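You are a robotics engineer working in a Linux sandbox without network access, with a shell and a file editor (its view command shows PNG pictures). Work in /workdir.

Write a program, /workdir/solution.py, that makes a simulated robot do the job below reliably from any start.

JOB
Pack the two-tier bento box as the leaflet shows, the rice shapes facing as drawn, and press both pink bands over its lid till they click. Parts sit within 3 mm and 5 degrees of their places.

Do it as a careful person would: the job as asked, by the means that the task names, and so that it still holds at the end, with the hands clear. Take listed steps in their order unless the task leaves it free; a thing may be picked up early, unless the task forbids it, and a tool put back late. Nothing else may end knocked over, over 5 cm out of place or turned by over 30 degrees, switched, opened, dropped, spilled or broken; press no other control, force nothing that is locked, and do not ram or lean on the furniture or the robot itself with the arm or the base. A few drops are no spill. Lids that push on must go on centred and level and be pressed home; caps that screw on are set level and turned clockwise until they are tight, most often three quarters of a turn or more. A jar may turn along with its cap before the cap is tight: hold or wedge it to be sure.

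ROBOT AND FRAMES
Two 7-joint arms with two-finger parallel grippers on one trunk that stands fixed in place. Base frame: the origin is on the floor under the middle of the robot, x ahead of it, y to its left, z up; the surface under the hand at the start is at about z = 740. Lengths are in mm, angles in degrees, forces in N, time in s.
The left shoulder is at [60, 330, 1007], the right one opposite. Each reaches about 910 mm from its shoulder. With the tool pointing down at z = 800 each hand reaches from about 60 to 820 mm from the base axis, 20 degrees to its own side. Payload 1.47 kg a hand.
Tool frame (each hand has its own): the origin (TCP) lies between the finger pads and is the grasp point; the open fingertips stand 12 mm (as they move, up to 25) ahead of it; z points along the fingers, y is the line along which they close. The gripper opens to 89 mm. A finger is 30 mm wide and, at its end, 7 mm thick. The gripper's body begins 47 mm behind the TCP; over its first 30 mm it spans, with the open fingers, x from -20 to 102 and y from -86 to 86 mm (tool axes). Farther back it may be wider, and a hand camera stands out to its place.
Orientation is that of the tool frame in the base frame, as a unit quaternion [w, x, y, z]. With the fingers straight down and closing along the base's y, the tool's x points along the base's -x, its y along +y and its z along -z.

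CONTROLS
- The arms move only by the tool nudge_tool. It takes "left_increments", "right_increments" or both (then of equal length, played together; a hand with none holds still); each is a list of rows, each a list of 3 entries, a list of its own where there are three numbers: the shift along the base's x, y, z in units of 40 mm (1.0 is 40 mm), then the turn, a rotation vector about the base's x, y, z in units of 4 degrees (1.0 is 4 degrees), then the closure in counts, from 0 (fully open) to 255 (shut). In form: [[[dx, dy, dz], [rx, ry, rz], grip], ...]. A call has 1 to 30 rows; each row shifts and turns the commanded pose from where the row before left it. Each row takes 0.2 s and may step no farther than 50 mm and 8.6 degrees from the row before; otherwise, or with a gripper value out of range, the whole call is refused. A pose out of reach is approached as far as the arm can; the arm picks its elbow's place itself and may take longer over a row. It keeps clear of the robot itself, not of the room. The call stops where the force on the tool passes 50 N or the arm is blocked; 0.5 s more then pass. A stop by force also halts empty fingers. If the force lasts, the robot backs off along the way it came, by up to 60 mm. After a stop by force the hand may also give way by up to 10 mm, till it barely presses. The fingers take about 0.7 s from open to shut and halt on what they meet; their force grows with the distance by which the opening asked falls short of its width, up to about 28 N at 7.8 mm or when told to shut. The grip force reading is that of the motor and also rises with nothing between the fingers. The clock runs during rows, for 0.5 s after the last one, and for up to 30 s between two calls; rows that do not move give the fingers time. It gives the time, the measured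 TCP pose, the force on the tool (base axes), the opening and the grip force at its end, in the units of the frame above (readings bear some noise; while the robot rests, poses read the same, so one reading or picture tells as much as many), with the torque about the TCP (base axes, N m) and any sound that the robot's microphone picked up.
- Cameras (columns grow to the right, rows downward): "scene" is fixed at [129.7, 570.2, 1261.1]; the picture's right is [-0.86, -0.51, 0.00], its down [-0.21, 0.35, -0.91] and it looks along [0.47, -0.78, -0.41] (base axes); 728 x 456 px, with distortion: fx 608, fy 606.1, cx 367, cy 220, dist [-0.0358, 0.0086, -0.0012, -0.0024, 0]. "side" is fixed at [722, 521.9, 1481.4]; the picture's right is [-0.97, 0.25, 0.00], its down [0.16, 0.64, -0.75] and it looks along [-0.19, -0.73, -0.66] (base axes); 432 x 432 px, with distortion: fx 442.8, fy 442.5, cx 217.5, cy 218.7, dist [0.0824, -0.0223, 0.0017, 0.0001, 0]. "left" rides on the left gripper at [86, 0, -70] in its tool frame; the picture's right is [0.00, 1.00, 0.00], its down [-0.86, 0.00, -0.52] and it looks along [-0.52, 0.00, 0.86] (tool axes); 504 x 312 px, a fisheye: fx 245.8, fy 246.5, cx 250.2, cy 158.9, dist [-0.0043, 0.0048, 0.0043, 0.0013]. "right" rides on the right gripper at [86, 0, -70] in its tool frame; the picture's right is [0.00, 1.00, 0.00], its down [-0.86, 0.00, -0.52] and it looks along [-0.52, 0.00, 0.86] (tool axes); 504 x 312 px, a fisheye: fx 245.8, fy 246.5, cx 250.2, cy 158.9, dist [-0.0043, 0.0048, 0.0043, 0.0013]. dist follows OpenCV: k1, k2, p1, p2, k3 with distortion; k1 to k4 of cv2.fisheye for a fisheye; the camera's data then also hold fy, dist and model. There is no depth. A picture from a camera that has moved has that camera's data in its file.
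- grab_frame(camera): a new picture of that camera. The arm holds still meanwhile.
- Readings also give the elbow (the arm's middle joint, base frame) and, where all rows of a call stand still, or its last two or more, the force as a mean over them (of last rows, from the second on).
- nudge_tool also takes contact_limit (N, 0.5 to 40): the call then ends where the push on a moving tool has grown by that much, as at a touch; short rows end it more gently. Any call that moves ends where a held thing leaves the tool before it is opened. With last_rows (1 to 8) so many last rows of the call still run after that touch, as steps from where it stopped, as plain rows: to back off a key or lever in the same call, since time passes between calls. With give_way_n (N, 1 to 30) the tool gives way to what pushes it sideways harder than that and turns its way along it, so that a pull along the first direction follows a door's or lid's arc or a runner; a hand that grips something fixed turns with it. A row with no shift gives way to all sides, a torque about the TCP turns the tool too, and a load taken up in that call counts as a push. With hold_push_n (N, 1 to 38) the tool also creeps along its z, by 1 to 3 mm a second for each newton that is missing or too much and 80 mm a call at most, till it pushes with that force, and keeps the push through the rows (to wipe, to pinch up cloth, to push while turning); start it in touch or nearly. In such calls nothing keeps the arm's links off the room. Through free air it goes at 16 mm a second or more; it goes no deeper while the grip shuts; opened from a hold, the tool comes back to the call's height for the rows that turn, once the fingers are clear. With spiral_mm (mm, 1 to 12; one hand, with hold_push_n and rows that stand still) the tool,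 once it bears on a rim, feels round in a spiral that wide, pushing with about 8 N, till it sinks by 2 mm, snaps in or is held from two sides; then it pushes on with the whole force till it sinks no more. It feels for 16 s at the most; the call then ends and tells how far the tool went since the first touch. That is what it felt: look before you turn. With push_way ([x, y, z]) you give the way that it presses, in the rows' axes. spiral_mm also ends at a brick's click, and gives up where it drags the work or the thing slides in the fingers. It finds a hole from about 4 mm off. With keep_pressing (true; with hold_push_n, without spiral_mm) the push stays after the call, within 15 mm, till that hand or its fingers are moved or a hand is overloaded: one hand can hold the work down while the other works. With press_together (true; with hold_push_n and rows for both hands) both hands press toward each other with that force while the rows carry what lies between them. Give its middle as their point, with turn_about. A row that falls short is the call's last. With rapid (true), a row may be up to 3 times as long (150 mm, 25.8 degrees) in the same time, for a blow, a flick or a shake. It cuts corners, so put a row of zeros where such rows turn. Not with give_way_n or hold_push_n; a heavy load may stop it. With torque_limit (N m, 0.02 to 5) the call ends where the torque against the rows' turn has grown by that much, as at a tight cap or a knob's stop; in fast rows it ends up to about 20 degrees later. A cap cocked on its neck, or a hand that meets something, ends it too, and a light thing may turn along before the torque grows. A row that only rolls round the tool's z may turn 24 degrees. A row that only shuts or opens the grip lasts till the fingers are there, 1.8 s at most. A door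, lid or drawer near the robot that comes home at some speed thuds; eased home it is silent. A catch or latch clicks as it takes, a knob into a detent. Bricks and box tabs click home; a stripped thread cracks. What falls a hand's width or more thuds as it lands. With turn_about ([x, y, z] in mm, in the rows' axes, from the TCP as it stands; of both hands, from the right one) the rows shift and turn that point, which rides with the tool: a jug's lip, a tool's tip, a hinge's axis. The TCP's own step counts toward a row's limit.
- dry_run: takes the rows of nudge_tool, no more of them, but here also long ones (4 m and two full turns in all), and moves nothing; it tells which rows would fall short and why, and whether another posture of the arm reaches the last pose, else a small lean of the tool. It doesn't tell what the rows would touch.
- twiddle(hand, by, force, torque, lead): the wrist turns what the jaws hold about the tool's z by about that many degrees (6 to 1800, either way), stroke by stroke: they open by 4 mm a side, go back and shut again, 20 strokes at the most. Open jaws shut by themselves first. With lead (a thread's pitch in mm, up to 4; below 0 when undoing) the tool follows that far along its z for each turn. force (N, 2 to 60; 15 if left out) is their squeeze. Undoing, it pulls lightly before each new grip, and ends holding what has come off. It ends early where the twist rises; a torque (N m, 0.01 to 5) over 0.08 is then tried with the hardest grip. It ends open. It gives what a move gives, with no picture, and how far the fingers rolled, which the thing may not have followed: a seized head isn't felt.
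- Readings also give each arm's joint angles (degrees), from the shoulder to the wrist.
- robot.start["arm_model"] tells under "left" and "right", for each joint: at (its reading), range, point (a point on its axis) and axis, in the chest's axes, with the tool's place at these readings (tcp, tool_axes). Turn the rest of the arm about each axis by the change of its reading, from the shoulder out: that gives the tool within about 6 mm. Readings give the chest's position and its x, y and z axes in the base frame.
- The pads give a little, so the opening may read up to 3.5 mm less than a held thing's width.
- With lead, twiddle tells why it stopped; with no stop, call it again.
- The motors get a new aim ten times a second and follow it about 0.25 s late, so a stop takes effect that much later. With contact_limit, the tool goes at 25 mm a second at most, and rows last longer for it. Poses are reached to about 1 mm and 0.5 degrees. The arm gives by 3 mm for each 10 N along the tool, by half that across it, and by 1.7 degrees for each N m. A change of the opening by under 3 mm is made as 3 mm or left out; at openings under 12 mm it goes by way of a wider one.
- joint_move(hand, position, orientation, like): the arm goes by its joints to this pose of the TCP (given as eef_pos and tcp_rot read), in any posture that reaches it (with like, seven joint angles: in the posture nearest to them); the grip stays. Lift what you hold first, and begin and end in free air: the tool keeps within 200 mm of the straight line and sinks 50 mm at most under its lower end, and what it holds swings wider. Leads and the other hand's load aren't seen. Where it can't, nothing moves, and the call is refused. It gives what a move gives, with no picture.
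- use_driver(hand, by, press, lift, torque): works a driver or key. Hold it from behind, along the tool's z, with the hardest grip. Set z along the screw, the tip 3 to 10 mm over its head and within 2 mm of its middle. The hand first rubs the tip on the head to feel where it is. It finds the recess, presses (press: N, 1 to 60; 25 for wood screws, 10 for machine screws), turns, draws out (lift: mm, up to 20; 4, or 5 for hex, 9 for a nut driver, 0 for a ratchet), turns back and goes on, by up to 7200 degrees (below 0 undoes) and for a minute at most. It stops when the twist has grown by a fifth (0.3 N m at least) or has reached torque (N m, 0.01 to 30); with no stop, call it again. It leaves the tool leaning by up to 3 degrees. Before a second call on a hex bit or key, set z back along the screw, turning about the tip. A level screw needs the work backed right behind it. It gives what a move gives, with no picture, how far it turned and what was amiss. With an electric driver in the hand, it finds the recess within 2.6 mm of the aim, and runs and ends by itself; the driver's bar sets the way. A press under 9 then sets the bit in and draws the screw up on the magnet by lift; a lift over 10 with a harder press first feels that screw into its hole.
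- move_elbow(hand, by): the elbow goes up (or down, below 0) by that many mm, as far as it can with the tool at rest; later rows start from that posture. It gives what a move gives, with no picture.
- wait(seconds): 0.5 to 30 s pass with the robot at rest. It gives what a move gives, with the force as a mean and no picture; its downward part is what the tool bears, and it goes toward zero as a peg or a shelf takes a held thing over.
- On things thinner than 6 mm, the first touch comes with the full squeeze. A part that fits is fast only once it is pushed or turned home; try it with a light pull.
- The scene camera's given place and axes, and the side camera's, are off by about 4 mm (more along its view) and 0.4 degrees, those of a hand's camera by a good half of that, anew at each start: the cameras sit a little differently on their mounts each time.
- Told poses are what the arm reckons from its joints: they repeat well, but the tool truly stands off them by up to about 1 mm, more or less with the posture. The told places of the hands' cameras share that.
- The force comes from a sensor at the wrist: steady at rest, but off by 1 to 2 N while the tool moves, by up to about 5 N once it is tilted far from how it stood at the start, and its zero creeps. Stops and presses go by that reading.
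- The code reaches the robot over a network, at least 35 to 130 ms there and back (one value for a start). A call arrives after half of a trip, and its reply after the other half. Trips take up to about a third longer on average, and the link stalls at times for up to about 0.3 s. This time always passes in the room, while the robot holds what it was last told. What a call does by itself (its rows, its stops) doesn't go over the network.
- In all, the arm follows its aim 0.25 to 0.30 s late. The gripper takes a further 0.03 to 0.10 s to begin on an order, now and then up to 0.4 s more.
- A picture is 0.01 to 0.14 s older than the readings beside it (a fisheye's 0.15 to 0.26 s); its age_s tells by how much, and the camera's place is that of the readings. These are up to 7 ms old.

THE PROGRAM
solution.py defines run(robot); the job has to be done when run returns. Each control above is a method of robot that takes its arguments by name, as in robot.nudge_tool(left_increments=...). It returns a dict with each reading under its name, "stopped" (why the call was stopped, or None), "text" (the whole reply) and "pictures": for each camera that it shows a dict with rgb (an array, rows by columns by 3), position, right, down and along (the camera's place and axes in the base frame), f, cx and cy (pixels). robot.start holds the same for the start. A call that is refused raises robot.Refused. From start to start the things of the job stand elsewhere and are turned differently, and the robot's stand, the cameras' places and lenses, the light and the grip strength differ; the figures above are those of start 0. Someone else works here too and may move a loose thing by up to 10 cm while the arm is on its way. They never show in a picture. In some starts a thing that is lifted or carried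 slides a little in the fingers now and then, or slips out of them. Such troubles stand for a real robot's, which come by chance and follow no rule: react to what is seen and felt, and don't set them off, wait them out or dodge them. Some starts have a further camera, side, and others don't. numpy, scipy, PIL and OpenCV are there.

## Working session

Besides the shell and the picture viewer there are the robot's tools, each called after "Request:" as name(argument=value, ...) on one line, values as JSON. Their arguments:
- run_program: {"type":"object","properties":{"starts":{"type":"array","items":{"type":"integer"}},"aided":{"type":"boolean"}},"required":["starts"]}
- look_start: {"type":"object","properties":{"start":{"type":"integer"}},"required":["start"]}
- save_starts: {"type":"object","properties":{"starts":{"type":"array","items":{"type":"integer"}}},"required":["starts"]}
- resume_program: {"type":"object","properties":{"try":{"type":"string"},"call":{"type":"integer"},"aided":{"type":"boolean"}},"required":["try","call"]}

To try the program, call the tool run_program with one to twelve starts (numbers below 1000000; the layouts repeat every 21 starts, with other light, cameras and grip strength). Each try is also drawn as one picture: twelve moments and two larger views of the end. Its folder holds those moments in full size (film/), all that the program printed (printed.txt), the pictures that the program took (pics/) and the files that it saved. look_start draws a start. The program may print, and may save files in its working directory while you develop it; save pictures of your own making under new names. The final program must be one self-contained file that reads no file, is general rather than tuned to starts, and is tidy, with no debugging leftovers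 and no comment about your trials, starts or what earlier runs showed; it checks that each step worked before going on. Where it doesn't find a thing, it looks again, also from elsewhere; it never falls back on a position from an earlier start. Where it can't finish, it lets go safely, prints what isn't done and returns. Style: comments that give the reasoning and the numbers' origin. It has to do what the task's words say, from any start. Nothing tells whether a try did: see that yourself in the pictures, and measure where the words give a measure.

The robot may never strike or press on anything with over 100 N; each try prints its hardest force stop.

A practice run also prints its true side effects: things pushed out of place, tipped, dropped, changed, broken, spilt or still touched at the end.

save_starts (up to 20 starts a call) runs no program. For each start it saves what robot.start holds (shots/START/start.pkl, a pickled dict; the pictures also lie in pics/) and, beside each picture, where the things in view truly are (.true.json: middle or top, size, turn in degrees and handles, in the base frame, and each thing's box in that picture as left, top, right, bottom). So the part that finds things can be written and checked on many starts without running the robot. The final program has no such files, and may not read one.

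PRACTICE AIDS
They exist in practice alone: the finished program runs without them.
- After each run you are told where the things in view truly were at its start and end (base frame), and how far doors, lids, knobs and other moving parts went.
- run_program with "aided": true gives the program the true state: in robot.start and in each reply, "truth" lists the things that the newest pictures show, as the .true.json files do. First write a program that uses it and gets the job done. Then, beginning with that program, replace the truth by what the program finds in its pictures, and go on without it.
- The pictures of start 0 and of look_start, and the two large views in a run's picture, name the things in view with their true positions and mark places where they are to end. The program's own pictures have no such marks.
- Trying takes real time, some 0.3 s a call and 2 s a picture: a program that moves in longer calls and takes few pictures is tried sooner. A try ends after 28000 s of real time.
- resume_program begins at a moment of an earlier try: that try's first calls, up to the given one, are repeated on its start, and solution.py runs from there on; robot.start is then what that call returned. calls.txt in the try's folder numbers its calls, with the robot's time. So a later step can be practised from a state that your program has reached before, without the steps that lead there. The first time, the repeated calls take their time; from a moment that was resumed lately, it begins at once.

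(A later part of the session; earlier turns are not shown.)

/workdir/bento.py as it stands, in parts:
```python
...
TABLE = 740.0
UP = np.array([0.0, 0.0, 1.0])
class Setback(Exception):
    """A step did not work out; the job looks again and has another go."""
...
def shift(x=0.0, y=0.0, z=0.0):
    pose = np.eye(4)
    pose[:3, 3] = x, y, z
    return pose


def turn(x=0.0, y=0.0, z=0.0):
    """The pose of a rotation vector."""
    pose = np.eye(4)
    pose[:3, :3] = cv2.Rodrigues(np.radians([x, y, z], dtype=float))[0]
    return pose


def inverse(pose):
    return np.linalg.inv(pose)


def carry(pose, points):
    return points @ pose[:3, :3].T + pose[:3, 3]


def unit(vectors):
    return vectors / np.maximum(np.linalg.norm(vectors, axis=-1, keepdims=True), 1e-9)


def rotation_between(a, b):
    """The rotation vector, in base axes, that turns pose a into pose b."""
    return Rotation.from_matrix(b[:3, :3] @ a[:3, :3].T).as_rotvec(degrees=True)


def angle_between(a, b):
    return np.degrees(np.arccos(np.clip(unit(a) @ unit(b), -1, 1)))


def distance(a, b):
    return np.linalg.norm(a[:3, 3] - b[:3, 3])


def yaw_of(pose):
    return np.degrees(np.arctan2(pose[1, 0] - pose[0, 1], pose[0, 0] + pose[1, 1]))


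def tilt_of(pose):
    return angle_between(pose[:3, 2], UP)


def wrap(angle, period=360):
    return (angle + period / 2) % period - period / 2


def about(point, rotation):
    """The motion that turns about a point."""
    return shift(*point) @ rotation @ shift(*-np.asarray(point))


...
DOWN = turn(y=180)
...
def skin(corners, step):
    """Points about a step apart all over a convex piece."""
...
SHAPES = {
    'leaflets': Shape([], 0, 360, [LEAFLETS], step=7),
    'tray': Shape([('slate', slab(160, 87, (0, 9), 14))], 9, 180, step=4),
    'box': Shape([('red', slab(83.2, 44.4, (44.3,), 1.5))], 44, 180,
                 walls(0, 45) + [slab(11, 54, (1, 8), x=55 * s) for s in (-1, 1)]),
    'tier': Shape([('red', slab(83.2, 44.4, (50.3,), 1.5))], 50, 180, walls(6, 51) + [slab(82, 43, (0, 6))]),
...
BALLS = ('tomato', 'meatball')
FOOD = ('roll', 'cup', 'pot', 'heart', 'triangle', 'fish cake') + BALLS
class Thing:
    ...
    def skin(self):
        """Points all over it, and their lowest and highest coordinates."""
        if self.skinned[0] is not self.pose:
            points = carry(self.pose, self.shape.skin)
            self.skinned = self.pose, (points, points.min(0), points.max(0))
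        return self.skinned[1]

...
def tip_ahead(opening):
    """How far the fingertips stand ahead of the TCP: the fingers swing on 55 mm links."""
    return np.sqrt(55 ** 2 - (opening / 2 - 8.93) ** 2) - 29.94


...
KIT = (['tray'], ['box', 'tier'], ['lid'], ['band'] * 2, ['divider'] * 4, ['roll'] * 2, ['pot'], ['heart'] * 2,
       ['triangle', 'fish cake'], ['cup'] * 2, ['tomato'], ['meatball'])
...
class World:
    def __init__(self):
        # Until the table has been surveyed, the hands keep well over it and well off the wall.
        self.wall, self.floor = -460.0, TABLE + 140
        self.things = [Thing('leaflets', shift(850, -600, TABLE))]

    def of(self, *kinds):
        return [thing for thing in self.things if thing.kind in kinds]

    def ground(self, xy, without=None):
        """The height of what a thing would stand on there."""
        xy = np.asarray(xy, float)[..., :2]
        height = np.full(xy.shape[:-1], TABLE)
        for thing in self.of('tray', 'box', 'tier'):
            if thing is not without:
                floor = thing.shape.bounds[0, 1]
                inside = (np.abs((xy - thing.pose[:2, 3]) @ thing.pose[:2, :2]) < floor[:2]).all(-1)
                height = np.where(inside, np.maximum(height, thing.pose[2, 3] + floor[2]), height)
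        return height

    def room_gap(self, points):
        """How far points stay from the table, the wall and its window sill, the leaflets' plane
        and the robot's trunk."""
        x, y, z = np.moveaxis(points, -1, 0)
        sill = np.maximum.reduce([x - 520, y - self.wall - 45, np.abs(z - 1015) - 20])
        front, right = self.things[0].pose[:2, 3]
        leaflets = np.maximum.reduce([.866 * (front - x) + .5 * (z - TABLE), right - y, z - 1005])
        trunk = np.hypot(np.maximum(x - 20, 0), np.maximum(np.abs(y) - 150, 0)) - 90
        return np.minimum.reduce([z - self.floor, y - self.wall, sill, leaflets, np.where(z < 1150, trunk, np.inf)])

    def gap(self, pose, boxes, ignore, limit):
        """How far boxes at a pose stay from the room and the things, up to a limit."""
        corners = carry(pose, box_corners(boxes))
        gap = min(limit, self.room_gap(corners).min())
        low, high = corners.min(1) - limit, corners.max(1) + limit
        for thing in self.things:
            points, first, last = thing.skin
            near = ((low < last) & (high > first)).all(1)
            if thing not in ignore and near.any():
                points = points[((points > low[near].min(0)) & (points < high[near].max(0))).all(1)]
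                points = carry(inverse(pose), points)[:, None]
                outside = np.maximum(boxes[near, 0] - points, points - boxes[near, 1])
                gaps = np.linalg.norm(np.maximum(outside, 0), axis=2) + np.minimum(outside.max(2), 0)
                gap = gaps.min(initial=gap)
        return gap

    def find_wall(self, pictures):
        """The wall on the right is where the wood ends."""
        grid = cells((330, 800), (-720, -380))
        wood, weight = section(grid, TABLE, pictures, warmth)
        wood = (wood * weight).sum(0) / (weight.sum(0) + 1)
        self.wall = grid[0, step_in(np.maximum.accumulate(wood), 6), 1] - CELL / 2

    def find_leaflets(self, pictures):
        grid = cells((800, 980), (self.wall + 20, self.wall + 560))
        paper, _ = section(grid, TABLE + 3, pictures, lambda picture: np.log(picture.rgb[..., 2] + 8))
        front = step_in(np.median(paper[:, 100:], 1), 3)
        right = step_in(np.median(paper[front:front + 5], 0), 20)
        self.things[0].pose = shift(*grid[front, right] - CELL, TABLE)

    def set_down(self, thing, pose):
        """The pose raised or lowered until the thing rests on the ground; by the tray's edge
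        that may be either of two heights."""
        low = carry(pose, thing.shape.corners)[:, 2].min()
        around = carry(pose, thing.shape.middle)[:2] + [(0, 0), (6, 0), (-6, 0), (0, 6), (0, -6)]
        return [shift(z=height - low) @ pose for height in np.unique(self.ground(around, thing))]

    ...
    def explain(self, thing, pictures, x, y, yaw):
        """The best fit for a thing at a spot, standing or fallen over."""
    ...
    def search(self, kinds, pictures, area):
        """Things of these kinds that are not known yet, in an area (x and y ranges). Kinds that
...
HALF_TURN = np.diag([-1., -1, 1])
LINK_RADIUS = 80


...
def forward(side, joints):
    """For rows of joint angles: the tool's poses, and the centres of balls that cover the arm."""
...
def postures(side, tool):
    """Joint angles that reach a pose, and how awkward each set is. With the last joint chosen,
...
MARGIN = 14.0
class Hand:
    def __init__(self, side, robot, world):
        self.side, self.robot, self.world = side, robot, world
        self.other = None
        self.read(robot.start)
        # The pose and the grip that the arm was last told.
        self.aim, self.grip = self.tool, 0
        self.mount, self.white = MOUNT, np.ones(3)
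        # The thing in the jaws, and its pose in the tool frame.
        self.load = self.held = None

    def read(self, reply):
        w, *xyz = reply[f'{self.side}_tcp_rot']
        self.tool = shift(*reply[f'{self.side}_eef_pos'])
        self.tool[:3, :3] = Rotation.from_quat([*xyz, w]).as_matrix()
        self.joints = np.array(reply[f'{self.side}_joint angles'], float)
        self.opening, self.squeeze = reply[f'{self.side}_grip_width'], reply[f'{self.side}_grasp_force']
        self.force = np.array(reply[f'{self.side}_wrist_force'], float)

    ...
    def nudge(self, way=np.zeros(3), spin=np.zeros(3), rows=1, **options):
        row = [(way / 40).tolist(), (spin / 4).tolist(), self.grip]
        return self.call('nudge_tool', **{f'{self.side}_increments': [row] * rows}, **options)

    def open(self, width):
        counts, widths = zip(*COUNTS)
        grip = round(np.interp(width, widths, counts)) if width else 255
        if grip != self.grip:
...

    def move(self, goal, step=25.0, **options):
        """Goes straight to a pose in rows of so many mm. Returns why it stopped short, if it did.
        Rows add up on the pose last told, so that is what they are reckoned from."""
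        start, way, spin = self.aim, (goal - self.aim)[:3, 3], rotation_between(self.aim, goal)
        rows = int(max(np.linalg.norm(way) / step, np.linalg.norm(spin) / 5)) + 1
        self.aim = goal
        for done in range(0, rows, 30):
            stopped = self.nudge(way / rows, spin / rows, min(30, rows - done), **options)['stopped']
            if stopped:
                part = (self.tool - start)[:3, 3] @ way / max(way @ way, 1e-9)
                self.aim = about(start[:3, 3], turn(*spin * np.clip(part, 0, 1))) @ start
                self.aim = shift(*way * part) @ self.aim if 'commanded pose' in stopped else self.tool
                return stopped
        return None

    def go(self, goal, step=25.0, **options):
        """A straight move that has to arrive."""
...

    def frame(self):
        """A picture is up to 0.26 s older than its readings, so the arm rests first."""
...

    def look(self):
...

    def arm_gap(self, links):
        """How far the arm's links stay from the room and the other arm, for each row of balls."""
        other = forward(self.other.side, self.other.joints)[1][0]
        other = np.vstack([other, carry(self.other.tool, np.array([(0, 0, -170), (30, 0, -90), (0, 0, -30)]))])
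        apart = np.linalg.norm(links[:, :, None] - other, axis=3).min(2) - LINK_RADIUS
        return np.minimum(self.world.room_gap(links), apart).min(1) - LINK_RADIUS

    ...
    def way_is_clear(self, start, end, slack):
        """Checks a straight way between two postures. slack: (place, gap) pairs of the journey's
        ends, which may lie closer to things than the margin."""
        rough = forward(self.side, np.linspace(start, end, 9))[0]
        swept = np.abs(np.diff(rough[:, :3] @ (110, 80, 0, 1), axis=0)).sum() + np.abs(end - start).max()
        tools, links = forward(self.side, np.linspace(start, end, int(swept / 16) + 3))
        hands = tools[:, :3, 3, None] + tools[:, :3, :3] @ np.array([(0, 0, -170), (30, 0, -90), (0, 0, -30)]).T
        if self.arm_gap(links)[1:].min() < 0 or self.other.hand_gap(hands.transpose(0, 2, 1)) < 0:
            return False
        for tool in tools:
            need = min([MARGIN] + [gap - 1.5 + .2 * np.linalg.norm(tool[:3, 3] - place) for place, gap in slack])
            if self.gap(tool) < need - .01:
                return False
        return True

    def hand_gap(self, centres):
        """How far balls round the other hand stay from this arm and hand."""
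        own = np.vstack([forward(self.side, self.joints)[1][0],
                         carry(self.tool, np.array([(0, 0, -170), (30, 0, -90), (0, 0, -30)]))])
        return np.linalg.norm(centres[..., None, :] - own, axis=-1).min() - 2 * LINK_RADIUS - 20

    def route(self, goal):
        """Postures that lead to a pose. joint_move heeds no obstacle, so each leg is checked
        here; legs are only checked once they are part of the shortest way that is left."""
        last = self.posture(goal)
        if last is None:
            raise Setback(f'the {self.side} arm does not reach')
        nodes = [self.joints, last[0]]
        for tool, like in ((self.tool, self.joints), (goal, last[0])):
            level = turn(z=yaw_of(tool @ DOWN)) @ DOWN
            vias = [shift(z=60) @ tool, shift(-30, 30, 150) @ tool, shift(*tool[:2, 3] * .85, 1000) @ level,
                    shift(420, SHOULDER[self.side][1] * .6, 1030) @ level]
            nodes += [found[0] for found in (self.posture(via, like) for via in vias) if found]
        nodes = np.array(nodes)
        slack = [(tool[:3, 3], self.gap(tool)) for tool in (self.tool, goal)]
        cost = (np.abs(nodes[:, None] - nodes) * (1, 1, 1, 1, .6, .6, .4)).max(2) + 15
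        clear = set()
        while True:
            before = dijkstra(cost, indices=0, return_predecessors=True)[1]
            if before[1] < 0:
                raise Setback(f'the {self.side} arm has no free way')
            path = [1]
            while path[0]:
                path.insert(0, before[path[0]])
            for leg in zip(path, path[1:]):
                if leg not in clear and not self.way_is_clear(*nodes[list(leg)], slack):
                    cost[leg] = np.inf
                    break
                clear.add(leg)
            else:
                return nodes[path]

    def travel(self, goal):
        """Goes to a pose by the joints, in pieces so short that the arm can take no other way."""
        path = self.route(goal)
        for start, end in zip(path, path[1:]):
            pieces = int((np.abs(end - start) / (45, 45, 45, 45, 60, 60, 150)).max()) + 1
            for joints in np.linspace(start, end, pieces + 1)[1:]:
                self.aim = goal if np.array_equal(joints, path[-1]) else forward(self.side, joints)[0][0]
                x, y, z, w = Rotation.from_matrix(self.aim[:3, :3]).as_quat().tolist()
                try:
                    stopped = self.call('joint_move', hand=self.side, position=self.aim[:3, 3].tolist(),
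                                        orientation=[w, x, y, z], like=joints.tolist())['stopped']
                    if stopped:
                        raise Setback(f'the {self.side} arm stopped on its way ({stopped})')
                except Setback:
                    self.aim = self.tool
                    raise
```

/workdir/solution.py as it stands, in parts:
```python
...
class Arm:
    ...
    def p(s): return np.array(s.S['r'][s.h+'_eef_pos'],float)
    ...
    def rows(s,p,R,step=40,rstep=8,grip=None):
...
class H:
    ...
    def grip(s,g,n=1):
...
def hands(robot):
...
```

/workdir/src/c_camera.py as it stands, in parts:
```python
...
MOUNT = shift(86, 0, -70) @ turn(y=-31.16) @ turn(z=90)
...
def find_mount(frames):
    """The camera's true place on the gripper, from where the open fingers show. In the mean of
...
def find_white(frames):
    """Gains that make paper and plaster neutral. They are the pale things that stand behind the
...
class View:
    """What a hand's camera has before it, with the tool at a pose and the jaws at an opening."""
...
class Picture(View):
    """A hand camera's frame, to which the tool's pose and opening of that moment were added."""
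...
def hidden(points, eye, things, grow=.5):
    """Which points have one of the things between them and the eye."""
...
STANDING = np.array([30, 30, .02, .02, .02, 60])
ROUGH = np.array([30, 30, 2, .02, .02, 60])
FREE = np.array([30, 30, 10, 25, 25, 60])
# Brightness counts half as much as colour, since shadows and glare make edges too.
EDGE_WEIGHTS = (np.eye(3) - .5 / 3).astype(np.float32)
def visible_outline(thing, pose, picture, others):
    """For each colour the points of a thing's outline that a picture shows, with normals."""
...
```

View /workdir/shots/12/pics/000_scene.png

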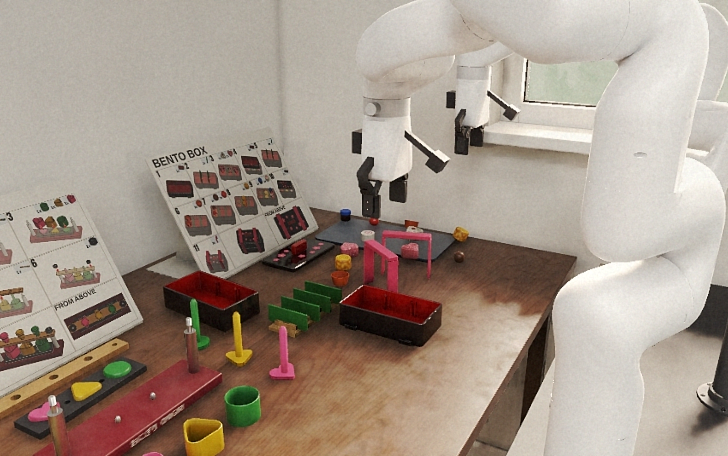

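```bash
cd /workdir && cat > src/f_grasps.py <<'E'


# --------------------------------------------------------------------------------------- grasps

# Openings: on the way in, where the pads touch, as asked for to hold, and to let go. Hard parts
# get the full grip. Food gives by 1 to 2 N a millimetre and dents from 7 N on, so it is squeezed
# by 2 to 3 mm.
Jaws = namedtuple('Jaws', 'wide width grip loose')
# pose: the tool in the thing's frame. packs: whether the thing can be put in its place with it.
Grasp = namedtuple('Grasp', 'pose jaws cost packs')
# The hand stands this far off before it takes a thing and after it has let go.
HOVER = 55.0


def grasps(tip, ways, jaws, packing=(), fetching=(0, -15, 15, -30, 30, -45, 45, 57), slides=(0, -7, 7), cost=0.0):
    """Grasps with the fingertips at a point of the thing. Way 0 closes along its y. The hand may
    lean about the closing line, a lean over 0 raising the camera, and stand aside by a slide."""
    return [Grasp(shift(*tip) @ turn(z=way) @ turn(y=lean) @ DOWN @ shift(slide, 0, -tip_ahead(jaws.width)), jaws,
                  cost + (lean / 30) ** 2 + abs(slide - slides[0]) / 7, lean in packing and slide == slides[0])
            for way in ways for lean in {*packing, *fetching} for slide in slides]


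def wall_grasps(rim):
    """The box or the tier is pinched by the middle of a wall, 15 mm deep."""
    jaws, leans = Jaws(22, 4, 0, 14), (0, -15, 15, -25, 25)
    return (grasps((0, 46, rim - 15), (0, 180), jaws, leans, (), (0,))
            + grasps((85, 0, rim - 15), (90, 270), jaws, leans, (), (0,), cost=.5))


def ball_grasps(chord, width):
    """Only when a ball is held above its middle do the fingers fit into the tier."""
    return (grasps((0, 0, 16.5), (0,), Jaws(38, width - 2, chord, 25.3), (0,), (), (0,))
            + grasps((0, 0, 8), (0,), Jaws(38, width, width - 2.5, 34)))


GRASPS = {
    'box': wall_grasps(45),
    'tier': wall_grasps(51),
    'lid': grasps((0, 0, 25), (90,), Jaws(66, 48, 0, 58), (0, -15, 15, -25, 25, -35, 35), (), (0,))
    + grasps((0, 0, 25), (0,), Jaws(32, 14, 0, 24), (0, -15, 15, -25, 25), (), (0,)),
    # The tips must not stand out under the band's 8 mm bar, or they would land on the lid.
    'band': grasps((0, 0, 95), (90,), Jaws(40, 22, 0, 28), (0,), (), (0,))
    + grasps((0, 0, 90), (90,), Jaws(40, 22, 0, 32)),
    'divider': grasps((0, 0, 22), (90,), Jaws(20, 4, 0, 12), (0, -15, 15)),
    # A heart lies still between the pads from lobes to tip, or from a flank to the far lobe.
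    'heart': grasps((0, 0, 10), (0, 180), Jaws(54, 40.7, 38.5, 47), (0, -15, 15))
    + grasps((-4.1, 3.3, 10), (50.6, 230.6), Jaws(54, 39.9, 37.7, 47))
    + grasps((4.1, 3.3, 10), (-50.6, 129.4), Jaws(54, 39.9, 37.7, 47)),
    'triangle': grasps((0, 4.1, 10), (0, 180), Jaws(55, 41.6, 39.4, 48), (0, -15, 15)),
    # There is no room for fingers beside a cup in the tier, so it is packed from within: the
    # leaning fingers dip one corner in and spread.
    'cup': grasps((0, 0, 14), (0,), Jaws(14, 21.5, 24, 14), (40,), (), (15,), cost=-1)
    + grasps((0, 0, 11), (0,), Jaws(52, 40.4, 39, 47)),
    'roll': grasps((0, 0, 19.5), (0,), Jaws(47, 35.3, 33, 37.5), (0,), (), (0,), cost=.1)
    + grasps((0, 0, 11), (0,), Jaws(47, 35.3, 33, 42)),
    'pot': grasps((0, 0, 21), (0,), Jaws(42, 29.4, 27.5, 32), (0,), (), (0,), cost=.1)
    + grasps((0, 0, 16), (0,), Jaws(42, 29.4, 27.5, 36)),
    'fish cake': grasps((0, 0, 13), (0,), Jaws(46, 33.8, 31, 36), (0,), (), (0,), cost=.1)
    + grasps((0, 0, 8), (0,), Jaws(46, 33.8, 31, 41)),
    'tomato': ball_grasps(21, 25.8),
    'meatball': ball_grasps(21.6, 26.4),
}

# What the leaflet shows, in its order. Places are in the holder's frame: x along it to the
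# right, y to the back. The tier's compartments are too narrow for the fingers' outer bosses, so
# some food is let go from a small drop, or tilted with its inner edge down and the hand leaning
# away from the wall.
Step = namedtuple('Step', 'kind holder place drop tilt', defaults=(1.0, 0))
STEPS = [
    Step('divider', 'box', (-28.3, 0, 4), 0), Step('divider', 'box', (28.3, 0, 4), 0),
    Step('heart', 'box', (-57, 0, 4)), Step('triangle', 'box', (0, 0, 4)), Step('heart', 'box', (57, 0, 4)),
    Step('tier', 'box', (0, 0, 39), 0),
    Step('divider', 'tier', (-28.3, 0, 10), 0), Step('divider', 'tier', (28.3, 0, 10), 0),
    Step('cup', 'tier', (-57, 21.5, 10)), Step('cup', 'tier', (-57, -21.5, 10)),
    Step('meatball', 'tier', (-57, 21.5, 11.5), 3.5), Step('tomato', 'tier', (-57, -21.5, 11.5), 3.5),
    Step('roll', 'tier', (0, 21.5, 10), 7.5), Step('roll', 'tier', (0, -21.5, 10), 7.5),
    Step('fish cake', 'tier', (57, -21, 10), 1, 20), Step('pot', 'tier', (57, 21, 10), 3.5, 13),
    Step('lid', 'tier', (0, 0, 45), 0),
    Step('band', 'lid', (-55, 0, -74), 0), Step('band', 'lid', (55, 0, -74), 0),
]


def releases(step):
    """The poses, in the holder's frame, at which a step's part may be let go."""
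    x, y, z = step.place
    shape = SHAPES[step.kind]
    inner_edge = (x, y - np.sign(y) * shape.radius, z)
    pose = shift(z=step.drop) @ about(inner_edge, turn(x=np.sign(y) * step.tilt)) @ shift(x, y, z)
    return [pose @ turn(z=yaw) for yaw in range(0, 360, shape.repeat or (180 if step.tilt else 90))]


def backed_off(tool, by):
    """The tool drawn back as steeply as it can without its pads touching what is between them."""
    return shift(*by * unit(UP - tool[:3, 1] * tool[2, 1])) @ tool


def difficulty(hand, tool, opening, thing, least):
    """What speaks against a hand coming in to a pose, if it keeps at least some gap on the way."""
    gap = 8.0
    for by in (0, 12, 30, HOVER):
        gap = min(gap, hand.gap(backed_off(tool, by), opening, thing, gap))
        # A hand leaning by over 63 degrees has its wrist down among the parts.
        if gap < least or tool[2, 2] > -.45:
            return np.inf
    low = hand.posture(tool)
    high = low and hand.posture(backed_off(tool, HOVER), low[0])
    return low[1] + (8 - gap) / 4 + tilt_of(tool @ DOWN) / 40 if high else np.inf


class Carry:
    """How a hand takes a thing and where it lets it go. held: the thing in the tool's frame.
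    goal: the thing's pose on release."""

    def __init__(self, hand, thing, jaws, held, goal):
        self.hand, self.thing, self.jaws, self.held, self.goal = hand, thing, jaws, held, goal


def plan_carry(hands, thing, goals, packing):
    """The easiest Carry to one of the goals, or None. hands and goals come with a cost each."""
    best, lowest = None, np.inf
    for grasp in sorted(GRASPS[thing.kind], key=lambda grasp: grasp.cost):
        for hand, cost in hands:
            cost += grasp.cost
            if cost + 1 > lowest or (packing and not grasp.packs) or (not packing and grasp.jaws.wide < grasp.jaws.grip):
                continue
            take, symmetry = min(((difficulty(hand, thing.pose @ symmetry @ grasp.pose, grasp.jaws.wide, thing, 1.5),
                                   symmetry) for symmetry in thing.shape.symmetries), key=lambda pair: pair[0])
            for goal, extra in goals:
                if cost + take + extra < lowest:
                    total = cost + take + extra + difficulty(hand, goal @ grasp.pose, grasp.jaws.loose, thing,
                                                             -.7 if packing else 3)
                    if total < lowest:
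                        best = Carry(hand, thing, grasp.jaws, inverse(symmetry @ grasp.pose), goal @ inverse(symmetry))
                        lowest = total
    return best
E
cat > src/g_job.py <<'E'


# -------------------------------------------------------------------------------------- the job

# Pictures are aimed 10 degrees above the optical axis, where the fingers hide nothing.
SIGHT = turn(y=-21)[:3, 2]
# Points all over the part of the table that the hands reach.
SURVEY = {'left': [(430, 40), (520, 170), (740, 120), (650, -20)],
          'right': [(400, -420), (400, -180), (500, -330), (620, -200), (820, -230), (720, -330), (830, -440),
                    (620, -440)]}
# A fit with less merit than this is not believed.
SURE = .2


class Job:
    def __init__(self, robot):
        self.world = World()
        self.hands = [Hand(side, robot, self.world) for side in ('left', 'right')]
        self.hands[0].other, self.hands[1].other = self.hands[::-1]
        self.hand = self.hands[1]
        # The box and all that is in it or on it.
        self.stack = []
        self.done = {}

    # ------------------------------------------------------------------------------- looking

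    def use(self, hand):
        """One hand works while the other rests."""
        hand.other.park()
        self.hand = hand

    def hand_costs(self):
        return [(hand, float(hand is not self.hand)) for hand in self.hands]

    def face(self, point, reach, slant=0, earlier=(), hands=None):
        """Brings a camera to see a point from some distance and slant, and from another side
        than the earlier pictures did."""
        for reach in reach + np.array([0, 35, 80, 150]):
            options, found = [], []
            for (hand, cost), yaw, lean in itertools.product(hands or self.hand_costs(), range(0, 360, 30),
                                                             (-30, -10, 5, 21, 50)):
                tool = turn(z=yaw) @ turn(y=lean) @ DOWN
                sight = tool[:3, :3] @ SIGHT
                cost += abs(angle_between(sight, -UP) - slant) / 12 + 4 * hidden(
                    point[None], point - reach * sight, self.world.between(point))[0]
                cost += sum(max(50 - angle_between(sight, point - picture.eye), 0) / 8 for picture in earlier)
                options.append((cost, hand, shift(*point - reach * sight) @ tool @ shift(*-MOUNT[:3, 3])))
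            for cost, hand, tool in sorted(options, key=lambda option: option[0]):
                if found and cost > min(option[0] for option in found):
                    break
                posture = hand.gap(tool) >= MARGIN and hand.posture(tool)
                if posture:
                    found.append((cost + posture[1], hand, tool))
            for _, hand, tool in sorted(found, key=lambda option: option[0])[:3]:
                self.use(hand)
                if path := hand.route(tool):
                    return hand.follow(path, tool)
        raise Setback('no camera gets there')

    def picture_of(self, point, reach, slant=0, earlier=()):
        self.face(point, reach, slant, earlier)
        return self.hand.look()

    def survey(self):
        """Finds the room's bounds and every part of the kit."""
        world, right, pictures = self.world, self.hands[1], []
        right.go(shift(y=max(-300 - right.tool[1, 3], 0)) @ right.aim)
        right.settle()
        for hand in self.hands:
            frames = []
            for x, y in SURVEY[hand.side]:
                self.face(np.array([x, y, TABLE]), 300, 15, hands=[(hand, 0)])
                frames.append(hand.frame())
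            hand.mount, hand.white = find_mount(frames), find_white(frames)
            pictures += [Picture(frame, hand.mount, hand.white) for frame in frames]
        world.find_wall(pictures)
        world.find_leaflets(pictures)
        for kinds in KIT:
            found = world.search(kinds, pictures, world.area())
            if len(found) < len(kinds):
                pictures += self.sweep()
                found = world.search(kinds, pictures, world.area())
            if len(found) < len(kinds) and kinds != ['tray']:
                raise Setback(f'a part is missing ({" or ".join(set(kinds))})')
            world.things += found
        world.add_rack(pictures)
        world.floor = TABLE
        world.mark_left()

    def sweep(self):
        """New pictures of the whole table, from elsewhere."""
        return [self.picture_of(np.array([x + 30, y, TABLE]), 270, 30) for aims in SURVEY.values() for x, y in aims]

    def locate(self, thing):
        """Measures a loose thing from near by. If it is not where it was, the search widens."""
        world, reach, near = self.world, 150 + thing.shape.radius, []
        for wider in (None, 130, 1000):
            if wider:
                x, y = thing.middle[:2]
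                pictures = self.sweep() if wider > 200 else near + [
                    self.picture_of(np.array([x, y, TABLE]), 300, 15, near)]
                found = world.search_again(thing, pictures, wider)
                if not found:
                    continue
                thing.pose = found.pose
            near = [self.picture_of(thing.middle, reach, 25)]
            near.append(self.picture_of(thing.middle, reach, 25, near))
            result = world.explain(thing, near, *thing.middle[:2], yaw_of(thing.pose))
            if result.merit > SURE:
                thing.pose, thing.pictures = result.pose, near
                return world.mark_left()
        raise Setback(f'the {thing.kind} is not to be seen')

    def measure_stack(self, holder, picture):
        """Fits the holder in a picture. All that is packed goes with it."""
        result = fit(holder, holder.pose, [picture], self.world.things, ROUGH, (8, 5, 3, 2, 2), picture)
        if result.merit < SURE:
            self.find_stack(holder)
            raise Setback('the box has moved')
        self.move_stack(holder, result.pose)

    def move_stack(self, holder, pose):
        motion = pose @ inverse(holder.pose)
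        for thing in self.stack:
            thing.pose = motion @ thing.pose

    def find_stack(self, holder):
        raise Setback('lost the box')

    # ------------------------------------------------------------------------------ carrying

    def take(self, carry_):
        hand, thing, jaws, world = carry_.hand, carry_.thing, carry_.jaws, self.world
        self.use(hand)
        hand.open(jaws.wide)
        hand.travel(backed_off(thing.pose @ inverse(carry_.held), HOVER))
        picture = hand.look()
        freedom = FREE if 5 < tilt_of(thing.pose) < 50 else ROUGH
        result = fit(thing, thing.pose, thing.pictures + [picture], world.things, freedom, anchor=picture)
        here = fit(thing, result.pose, [picture], world.things, STANDING, (3, 2), picture)
        if here.merit < .6 * SURE or distance(here.pose, thing.pose) > 9:
            raise Setback(f'the {thing.kind} has moved')
        thing.pose, thing.pictures = result.pose, []
        tool = thing.pose @ inverse(carry_.held)
        hand.go(backed_off(tool, 25))
        hand.go(tool, 5, contact_limit=5)
        hand.grasp(thing, jaws, carry_.held)
        self.check_load(STANDING)
        hand.go(shift(z=10) @ hand.aim, 5)
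        hand.go(shift(z=HOVER - 10) @ hand.aim)

    def check_load(self, freedom, picture=None):
        """Measures how the hand holds its load."""
        hand = self.hand
        picture = picture or hand.look()
        axes = np.eye(3) if freedom is STANDING else hand.tool[:3, :3]
        result = fit(hand.load, hand.load.pose, [picture], self.world.things, freedom, anchor=picture, axes=axes)
        if result.merit < .6 * SURE:
            raise Setback(f'the {hand.load.kind} is not in the hand')
        hand.load.pose, hand.held = result.pose, inverse(hand.tool) @ result.pose

    def let_go(self, jaws):
        hand = self.hand
        hand.load = None
        hand.open(jaws.loose)
        hand.go(backed_off(hand.aim, 15), 5)
        hand.go(backed_off(hand.aim, HOVER - 15))

    def set_aside(self, thing, near, yaws):
        """Stands a thing upright on a clear part of the table."""
        places = self.world.clear_places(thing, near, turn(z=yaws[0]))
        goals = [(shift(x, y, TABLE + 1) @ turn(z=yaw), cost) for x, y, cost in places for yaw in yaws]
        carry_ = plan_carry(self.hand_costs(), thing, goals, False)
        if not carry_:
            raise Setback(f'no hand can take the {thing.kind}')
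        self.take(carry_)
        hand = self.hand
        hand.travel(shift(z=30) @ carry_.goal @ inverse(hand.held))
        self.check_load(IN_HAND)
        hand.move(carry_.goal @ inverse(hand.held), 4, contact_limit=4)
        self.let_go(carry_.jaws)
        thing.pose = self.world.set_down(thing, thing.pose)[0]

    # ------------------------------------------------------------------------------- packing

    def bring_box(self):
        """Where the box stands at first, only one arm may reach it, and tall parts are near."""
        box, = self.world.of('box')
        self.locate(box)
        self.set_aside(box, (340, -40), (-90, 90))
        # The leaflet's front is the side that faces the robot.
        box.pose = box.pose @ turn(z=180 * (yaw_of(box.pose) > 0))
        self.stack = [box]
        self.measure_stack(box, self.picture_of(box.middle, 220))

    def vantage(self, holder, over):
        """The pose near to one over the holder from which the load hides least of its rim."""
        hand, best = self.hand, (np.inf, over)
        load = Thing(hand.load.kind, hand.load.pose)
        others = [load] + [thing for thing in self.stack if thing is not holder]
        for x, y, z in itertools.product((0, -35, -70, 35), (0, -50, 50), (0, 30)):
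            tool = shift(z=z) @ shift(*(turn(z=yaw_of(over @ DOWN)) @ DOWN)[:3, :3] @ (x, y, 0)) @ over
            load.pose, rows = tool @ hand.held, [np.zeros((1, 3))]
            view = View(hand.lens, tool, hand.opening, hand.mount)
            for _, points, normals in visible_outline(holder, holder.pose, view, others):
                rows.append(np.c_[normals[:, :2], np.cross(points - holder.middle, normals)[:, 2] / 70])
            # The least certain of x, y and the turn should rest on some five points.
            certain = np.linalg.eigvalsh(np.vstack(rows).T @ np.vstack(rows))[0]
            cost = np.linalg.norm((x, y, z)) / 50 - min(certain, 5)
            if cost < best[0] and hand.gap(tool) >= MARGIN and hand.posture(tool):
                best = cost, tool
        return best[1]

    def insert(self, step, holder, carry_):
        hand, thing = self.hand, carry_.thing
        release = inverse(holder.pose) @ carry_.goal
        rise = max(part.skin[2][2] for part in self.stack if part.kind != 'band') + 18 - carry_.goal[2, 3]
        hand.travel(self.vantage(holder, shift(z=rise) @ carry_.goal @ inverse(hand.held)))
        picture = hand.look()
        self.check_load(IN_HAND, picture)
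        self.measure_stack(holder, picture)
        tool = holder.pose @ release @ inverse(hand.held)
        hand.go(shift(z=rise) @ tool)
        hand.go(shift(z=rise - 12) @ tool, 6)
        if step.kind in FOOD:
            hand.go(tool, 4, contact_limit=4)
        else:
            hand.move(shift(z=-3) @ tool, 4, contact_limit=5)
            if hand.tool[2, 3] > tool[2, 3] + 2.5:
                raise Setback(f'the {step.kind} does not go in')
        if step.kind == 'band':
            self.press_band()
        self.let_go(carry_.jaws)
        thing.pose = holder.pose @ shift(*step.place) @ turn(z=yaw_of(release))
        self.stack.append(thing)

    def press_band(self):
        hand = self.hand
        for force in (15, 25, 32, 38):
            if hand.nudge(rows=8, hold_push_n=force).get('heard'):
                break
        hand.aim = hand.tool

    def error_of(self, step, holder, thing):
        """How far a part is from its place in mm, and by how much it is turned or tilted."""
        picture = self.picture_of(thing.middle, 130 + thing.shape.radius)
        self.measure_stack(holder, picture)
        result = fit(thing, thing.pose, [picture], self.world.things, STANDING, (8, 5, 3, 2, 2), picture)
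        thing.pose = result.pose
        off = inverse(holder.pose @ shift(*step.place)) @ result.pose
        return np.linalg.norm(off[:2, 3]), abs(wrap(yaw_of(off), thing.shape.repeat or 1e-6))

    def pack(self, step):
        holder, = self.world.of(step.holder)
        thing = min((thing for thing in self.world.of(step.kind) if thing not in self.stack),
                    key=lambda thing: distance(thing.pose, holder.pose))
        for _ in range(3):
            self.locate(thing)
            goals = [(holder.pose @ pose, 0) for pose in releases(step)]
            carry_ = tilt_of(thing.pose) < 5 or thing.kind in BALLS
            carry_ = carry_ and plan_carry(self.hand_costs(), thing, goals, True)
            if carry_:
                break
            self.set_aside(thing, holder.middle[:2] + (60, -200), range(0, 360, 45))
        self.take(carry_)
        self.insert(step, holder, carry_)
        if step.kind in FOOD or step.kind == 'divider':
            self.error_of(step, holder, thing)
        self.done[step] = thing


def run(robot):
    job = Job(robot)
    job.survey()
    job.bring_box()
    for step in STEPS:
        job.pack(step)
    job.hand.park()
E
python - <<'E'
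def sub(f,a,b,n=1):
    s=open(f).read(); assert a in s,(f,a); open(f,'w').write(s.replace(a,b,n))
f='src/c_camera.py'
sub(f,"# Brightness counts half","# In the tool's axes: between the pads a thing can only slide and turn about the closing line.\nIN_HAND = np.array([4, .3, 4, .1, 8, .1])\n# Brightness counts half")
f='src/d_world.py'
sub(f,"self.wall, self.floor = -460.0, TABLE + 140","self.wall, self.floor, self.left = -460.0, TABLE + 140, -np.inf")
sub(f,"""    def ground(self""","""    def area(self):
        return (240, 990), (self.wall, 330)

    def mark_left(self):
        \"\"\"Left of the kit stand other people's things, up to about 110 mm high.\"\"\"
        self.left = max([self.left] + [thing.skin[2][1] + 12 for thing in self.things[1:]])

    def between(self, point):
        \"\"\"The things that might hide a point, without the one that it lies in.\"\"\"
        return [thing for thing in self.things if 20 < np.linalg.norm(thing.middle - point) < 200]

    def ground(self""")
sub(f,"self.of('tray', 'box', 'tier'):","self.of('tray', 'rack', 'box', 'tier'):")
sub(f,"""        return np.minimum.reduce([z - self.floor, y - self.wall, sill, leaflets, np.where(z < 1150, trunk, np.inf)])""",
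"""        foreign = np.maximum(self.left - y, z - TABLE - 115)
        return np.minimum.reduce([z - self.floor, y - self.wall, sill, leaflets, foreign,
                                  np.where(z < 1150, trunk, np.inf)])""")
sub(f,"""    def set_down(self""","""    def add_rack(self, pictures):
        \"\"\"The dividers stand in a row in a rack, 8 mm over the table.\"\"\"
        dividers = self.of('divider')
        middle = np.mean([divider.pose[:2, 3] for divider in dividers], 0)
        self.things.append(Thing('rack', shift(*middle, TABLE) @ turn(z=yaw_of(dividers[0].pose))))
        for divider in dividers:
            divider.pose = self.explain(divider, pictures, *divider.pose[:2, 3], yaw_of(divider.pose)).pose

    def clear_places(self, thing, near, rotation):
        \"\"\"Three places on the table with room round them for a thing: (x, y, cost).\"\"\"
        grid = np.mgrid[300:641:20, self.wall + 130:self.left - 60:20].reshape(2, -1).T
        others = cKDTree(np.vstack([other.skin[0][::5, :2] for other in self.things if other is not thing]))
        outline = carry(rotation, thing.shape.skin[::len(thing.shape.skin) // 60])[:, :2]
        room = others.query(grid[:, None] + outline, distance_upper_bound=70)[0].min(1)
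        cost, places = np.maximum(65 - room, 0) / 8 + np.linalg.norm(grid - near, axis=1) / 80, []
        for _ in range(3):
            places.append((*grid[cost.argmin()], cost.min()))
            cost[np.linalg.norm(grid - places[-1][:2], axis=1) < 70] = np.inf
        return places

    def set_down(self""")
open(f,'a').write('''
    def search_again(self, thing, pictures, within):
        """The likeliest sighting of a thing that is no longer where it was, or None."""
        area = [(max(low, at - within), min(high, at + within)) for (low, high), at in zip(self.area(), thing.middle)]
        self.things.remove(thing)
        found = self.search([thing.kind], pictures, area)
        self.things.append(thing)
        return found[0] if found else None
''')
f='src/e_arm.py'
s=open(f).read()
a=s.index('    def arm_gap(');b=s.index('    def gap(self')
s=s[:a]+'''    def grasp(self, thing, jaws, held):
        self.open(jaws.grip)
        if abs(self.opening - jaws.width) > 4.5:
            raise Setback(f'the jaws missed the {thing.kind}')
        self.load, self.held, thing.pose = thing, held, self.tool @ held

    def settle(self):
        """Notes where the arm stands, for the other one to keep clear of."""
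        tools, links = forward(self.side, self.joints)
        self.idle = np.vstack([links[0], carry(tools[0], HAND_BALLS)])

    def park(self):
        if distance(self.tool, REST[self.side]) > 5:
            self.travel(REST[self.side])
            self.settle()

    def apart(self, centres):
        """How far balls stay from the other arm."""
        return np.linalg.norm(centres[..., None, :] - self.other.idle, axis=-1).min(-1) - 2 * LINK_RADIUS

    def arm_gap(self, links):
        """How far the arm's links stay from the room and the other arm, for each row of balls."""
        return np.minimum(self.world.room_gap(links) - LINK_RADIUS, self.apart(links)).min(1)

'''+s[b:]
a=s.index('    def hand_gap(');b=s.index('    def route(')
s=s[:a]+s[b:]
s=s.replace("""        hands = tools[:, :3, 3, None] + tools[:, :3, :3] @ np.array([(0, 0, -170), (30, 0, -90), (0, 0, -30)]).T
        if self.arm_gap(links)[1:].min() < 0 or self.other.hand_gap(hands.transpose(0, 2, 1)) < 0:""",
"""        hands = np.array([carry(tool, HAND_BALLS) for tool in tools])
        if self.arm_gap(links)[1:].min() < 0 or self.apart(hands).min() < 20:""")
s=s.replace("LINK_RADIUS = 80\n","""# Balls of this radius cover the arm and, with these centres in the tool frame, the hand.
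LINK_RADIUS = 80
HAND_BALLS = np.array([(0, 0, -170), (30, 0, -90), (0, 0, -30)])
# A resting hand is out of the other's way and clear of everything.
REST = {'left': shift(320, 380, 1000) @ turn(z=270) @ DOWN, 'right': shift(320, -300, 1000) @ turn(z=270) @ DOWN}
""")
s=s.replace("""        self.load = self.held = None
""","""        self.load = self.held = None
        self.lens = robot.start['pictures'][side]
        self.settle()
""")
s=s.replace('''"""Postures that lead to a pose. joint_move''','''"""Postures that lead to a pose, or None. joint_move''')
s=s.replace("            raise Setback(f'the {self.side} arm does not reach')","            return None")
s=s.replace("                raise Setback(f'the {self.side} arm has no free way')","                return None")
s=s.replace("return nodes[path]","return list(nodes[path])")
s=s.replace('''    def travel(self, goal):
        """Goes to a pose by the joints, in pieces so short that the arm can take no other way."""
        path = self.route(goal)
''','''    def travel(self, goal):
        path = self.route(goal)
        if not path:
            raise Setback(f'the {self.side} arm has no free way')
        self.follow(path, goal)

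    def follow(self, path, goal):
        """Goes by the joints, in pieces so short that the arm can take no other way."""
''')
open(f,'w').write(s)
E
cat > src/z_dev.py <<'E'


# ---- dev hooks
import time as _t, traceback as _tb, pickle as _pk
_K={'bento box':'box','bento lid':'lid','cherry tomato':'tomato','green divider':'divider','heart onigiri':'heart','meatball':'meatball','omelette roll':'roll','orange food cup':'cup','triangle onigiri':'triangle','upper bento tier':'tier','fish cake':'fish cake'}
def _kind(n): return _K.get(n) or ('band' if 'band' in n else 'pot' if 'pot' in n or 'sauce' in n else n)
_S={'t':0,'truth':[],'n':0,'calls':0}
_L=open('log.txt','w')
def _log(*a): print(f"{_S['t']:.0f}s c{_S['calls']} p{_S['n']}",*a,file=_L,flush=True)
def _f(p): return f"{p[0,3]:.1f},{p[1,3]:.1f},{p[2,3]:.1f} y{yaw_of(p):.1f} t{tilt_of(p):.1f}"
def _tru(th):
    c=[t for t in _S['truth'] or [] if _kind(t['name'])==th.kind]
    if not c: return None
    m=th.middle if th.kind!='triangle' else carry(th.pose,np.array([0,4.1,13]))
    t=min(c,key=lambda t:np.linalg.norm(t['centre']-m)); return t
def _ts(th):
    t=_tru(th)
    if not t: return ''
    e=th.middle-t['centre']
    return f"| true {t['centre']} y{t['yaw']} t{t['tilt']} err {e.round(1)}"+(f" dy{wrap(yaw_of(th.pose)-t['yaw'],th.shape.repeat):.1f}" if th.shape.repeat else '')
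class _R:
    def __init__(s,r): s.r=r;s.start=r.start;s.Refused=r.Refused
    def __getattr__(s,n):
        def g(**k):
            r=getattr(s.r,n)(**k);_S['calls']+=1;_S['t']=r.get('time_s',_S['t'])
            if n=='grab_frame': _S['n']+=1;_S['truth']=r.get('truth')
            if r.get('stopped') or r.get('heard'): _log('   ..',n,r.get('stopped'),r.get('heard'),[ (r[h+'_eef_pos'],r[h+'_wrist_force']) for h in('left','right') if h+'_increments' in k or k.get('hand')==h])
            return r
        return g
def _wrap(cls,name,pre=None,post=None):
    o=getattr(cls,name)
    def w(*a,**k):
        if pre: pre(*a,**k)
        r=o(*a,**k)
        if post: post(r,*a,**k)
        return r
    setattr(cls,name,w)
_fit=fit
def fit(*a,**k):
    r=_fit(*a,**k);_S['fit']=r;return r
def _m(): r=_S['fit'];return f"m{r.merit:.2f} e{r.edges:.2f} n{r.points}"
_fr=[]
def _frame(r,h): _fr.append({k:v for k,v in r.items() if k!='rgb'}|{'side':h.side,'n':_S['n'],'truth':_S['truth'],'mount':h.mount,'white':h.white,'things':[(t.kind,t.pose) for t in h.world.things],'wall':h.world.wall})
_wrap(Hand,'frame',post=_frame)
_wrap(World,'explain',post=lambda r,*a:_S.__setitem__('ex',r))
_wrap(Job,'survey',post=lambda r,j:_log('survey wall',j.world.wall,'leaf',j.world.things[0].pose[:2,3],' '.join(f"{t.kind}:{t.score:.2f}" for t in j.world.things[1:])))
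_wrap(Job,'pack',pre=lambda j,s:_log('==',s.kind,s.place))
_wrap(Job,'locate',post=lambda r,j,t:_log(' locate',t.kind,_f(t.pose),f"m{_S['ex'].merit:.2f}",_ts(t)))
_wrap(Job,'set_aside',pre=lambda j,t,*a:_log(' ASIDE',t.kind))
_wrap(Job,'take',pre=lambda j,c:_log(' take',c.hand.side,_f(c.thing.pose@inverse(c.held)@DOWN),tuple(c.jaws)))
_wrap(Hand,'grasp',pre=lambda h,t,*a:_log('  hover',_f(t.pose),_m(),_ts(t)),post=lambda r,h,*a:_log('  grip',h.opening,h.squeeze,h.force))
_wrap(Job,'check_load',pre=lambda j,*a:_S.__setitem__('held',j.hand.held),post=lambda r,j,*a:_log('  load',_m(),'d',(j.hand.held-_S['held'])[:3,3].round(1),rotation_between(_S['held'],j.hand.held).round(1),j.hand.opening,j.hand.squeeze,_ts(j.hand.load)))
_wrap(Job,'measure_stack',post=lambda r,j,h,p:_log('  stack',_f(h.pose),_m(),_ts(h)))
_wrap(Job,'let_go',pre=lambda j,*a:_log('  release',_f(j.hand.load.pose),j.hand.force))
def _err(r,j,s,h,t):
    a,b=_tru(h),_tru(t);x=''
    if a and b: x=f"true {(turn(z=-yaw_of(h.pose))[:3,:3]@(np.array(b['centre'])-a['centre']))[:2]-s.place[:2]} y{b['yaw']-a['yaw']} t{b['tilt']} z{b['foot_top_z'][0]}"
    _log('  RESULT',t.kind,_f(inverse(h.pose@shift(*s.place))@t.pose),_m(),x)
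_wrap(Job,'error_of',post=_err)
_o=Setback.__init__
def _sb(s,*a): _o(s,*a);_log(' SETBACK',*a,_m() if 'fit' in _S else '')
Setback.__init__=_sb
np.set_printoptions(precision=1,suppress=True,linewidth=200)
_run=run
def run(robot):
    t0=_t.time()
    try: _run(_R(robot))
    except Exception: _log(_tb.format_exc()[-900:]);print('CRASH',_tb.format_exc()[-300:])
    _pk.dump(_fr,open('frames.pkl','wb'))
    print(f"end {_S['t']:.0f}s calls {_S['calls']} pics {_S['n']} real {_t.time()-t0:.0f}")
E
cat > build.sh <<'E'
cat src/[a-y]_*.py > bento.py; cat bento.py src/z_dev.py > solution.py
E
sh build.sh; python -c "import bento"
```

```text
(no output)
```

Request:
run_program(starts=[12], aided=true)

```text
start 12: the program ran to its end; ended at 1 s after 1 calls; force stops 0; side effects: none; picture: runs/024_start12/film.png
truly, at the start (base frame, mm): bento box middle [464.0, 36.0, 762.0], turned -180.0 degrees; upper bento tier middle [789.0, 164.0, 766.0], turned 175.0 degrees; bento lid middle [801.0, -148.0, 760.0], turned -91.0 degrees; green divider middle [620.0, 145.0, 764.0], turned -90.0 degrees; green divider middle [620.0, 105.0, 764.0], turned -90.0 degrees; green divider middle [620.0, 65.0, 764.0], turned -90.0 degrees; green divider middle [620.0, 25.0, 764.0], turned -90.0 degrees; heart onigiri middle [561.0, -265.0, 762.0], turned -113.0 degrees; heart onigiri middle [707.0, -218.0, 753.0], turned 57.0 degrees; triangle onigiri middle [605.0, -377.0, 762.0], turned 109.0 degrees; orange food cup middle [641.0, -74.0, 750.0], turned 65.0 degrees; omelette roll middle [678.0, -147.0, 753.0], turned -118.0 degrees; orange food cup middle [652.0, -454.0, 755.0], turned -92.0 degrees; omelette roll middle [506.0, -441.0, 758.0], turned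 -163.0 degrees; cherry tomato middle [744.0, -416.0, 761.0], turned -71.0 degrees; meatball middle [460.0, -312.0, 752.0], turned 158.0 degrees
truly, at the end (base frame, mm): bento box middle [464.0, 36.0, 762.0], turned -180.0 degrees; upper bento tier middle [789.0, 164.0, 766.0], turned 175.0 degrees; bento lid middle [801.0, -148.0, 760.0], turned -91.0 degrees; green divider middle [620.0, 145.0, 764.0], turned -90.0 degrees; green divider middle [620.0, 105.0, 764.0], turned -90.0 degrees; green divider middle [620.0, 65.0, 764.0], turned -90.0 degrees; green divider middle [620.0, 25.0, 764.0], turned -90.0 degrees; heart onigiri middle [561.0, -265.0, 762.0], turned -113.0 degrees; heart onigiri middle [707.0, -218.0, 753.0], turned 57.0 degrees; triangle onigiri middle [605.0, -377.0, 762.0], turned 109.0 degrees; orange food cup middle [641.0, -74.0, 750.0], turned 65.0 degrees; omelette roll middle [678.0, -147.0, 753.0], turned -118.0 degrees; orange food cup middle [652.0, -454.0, 755.0], turned -92.0 degrees; omelette roll middle [506.0, -441.0, 758.0], turned -163.0 degrees; cherry tomato middle [744.0, -416.0, 761.0], turned -71.0 degrees; meatball middle [460.0, -312.0, 752.0], turned 158.0 degrees
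CRASH    hand.other.park()
    ~~~~~~~~~~~~~~~^^
  File "solution.py", line 926, in park
    self.travel(REST[self.side])
    ~~~~~~~~~~~^^^^^^^^^^^^^^^^^
  File "solution.py", line 1005, in travel
    raise Setback(f'the {self.side} arm has no free way')
<run_path>.Setback: the right arm has no free way

end 1s calls 1 pics 0 real 1
```

```bash
cd /workdir && cat > t.py <<'E'
import pickle
from bento import *
np.set_printoptions(precision=0,suppress=True,linewidth=200)
class R: pass
for s in (12,0,4,13):
    r=R();r.start=pickle.load(open(f'shots/{s}/start.pkl','rb'))
    j=Job(r);h=j.hands[1]
    t=shift(y=max(-300-h.tool[1,3],0))@h.tool
    q=h.posture(t);print(s,h.joints,q)
    print(forward('right',h.joints)[1][0][[0,-1]], j.world.room_gap(forward('right',h.joints)[1][0]))
    J,c=postures('right',REST['right']);i=c.argmin();print(J[i],c[i],forward('right',J[i])[1][0][[0,-1]],j.world.room_gap(forward('right',J[i])[1][0]),h.apart(forward('right',J[i])[1][0]),h.gap(REST['right']),h.posture(REST['right']))
    if q: h.joints=q[0];h.tool=t;print(h.gap(t),h.route(REST['right']))
E
python t.py
```

```text
12 [  71.  -34.  -61.  122.  -30.   78. -159.] (array([  45.,   25.,  -58.,   90., -159.,  -77.,  -15.]), np.float64(1.9947246446572193))
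[[  58. -478. 1265.]
 [ 397. -387. 1257.]] [-18.   0.  18.  36.  55.  73.]
[  6. -44.   1. 148.   1.  76. -84.] 0.295320017275597 [[-105. -345. 1255.]
 [ 244. -308. 1247.]] [115. 122. 130. 137. 145. 152.] [499. 455. 410. 366. 325. 287.] 14.0 (array([  6., -44.,   1., 148.,   1.,  76., -84.]), np.float64(0.5446533506089304))
14.0 [array([  45.,   25.,  -58.,   90., -159.,  -77.,  -15.]), array([  6., -44.,   1., 148.,   1.,  76., -84.])]
0 [-64. -36.  30. 137.  17.  76. 136.] (array([ -69.,  -17.,   61.,  117., -165.,  -72.,  -14.]), np.float64(2.175730952540342))
[[  24. -196. 1271.]
 [ 295. -419. 1261.]] [236. 219. 175. 130.  85.  41.]
[  6. -44.   1. 148.   1.  76. -84.] 0.295320017275597 [[-105. -345. 1255.]
 [ 244. -308. 1247.]] [115. 122. 130. 137. 145. 152.] [465. 413. 358. 301. 248. 202.] 14.0 (array([  6., -44.,   1., 148.,   1.,  76., -84.]), np.float64(1.0299866839422638))
14.0 None
4 [  64.  -38.  -44.  129.  -26.   81. -149.] (array([  73.,   16.,  -80.,  101., -164.,  -76.,  -10.]), np.float64(2.0211443214192903))
[[  27. -480. 1262.]
 [ 343. -328. 1278.]] [-20.  10.  41.  71. 102. 132.]
[  6. -44.   1. 148.   1.  76. -84.] 0.295320017275597 [[-105. -345. 1255.]
 [ 244. -308. 1247.]] [115. 122. 130. 137. 145. 152.] [478. 429. 380. 329. 279. 233.] 14.0 (array([  6., -44.,   1., 148.,   1.,  76., -84.]), np.float64(0.511320017275597))
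14.0 [array([  73.,   16.,  -80.,  101., -164.,  -76.,  -10.]), array([ 18., -18.,   2., 125.,   1.,  73., -70.]), array([  6., -44.,   1., 148.,   1.,  76., -84.])]
13 [  52.  -38.  -30.  128.  -18.   86. -151.] (array([ -80.,  -16.,   74.,  103., -164.,  -82.,   -9.]), np.float64(2.106436617945126))
[[  -9. -461. 1265.]
 [ 305. -314. 1316.]] [ -1.  28.  58.  87. 117. 146.]
[  6. -44.   1. 148.   1.  76. -84.] 0.295320017275597 [[-105. -345. 1255.]
 [ 244. -308. 1247.]] [115. 122. 130. 137. 145. 152.] [481. 433. 384. 331. 282. 238.] 14.0 (array([  6., -44.,   1., 148.,   1.,  76., -84.]), np.float64(0.5179866839422637))
14.0 None
```

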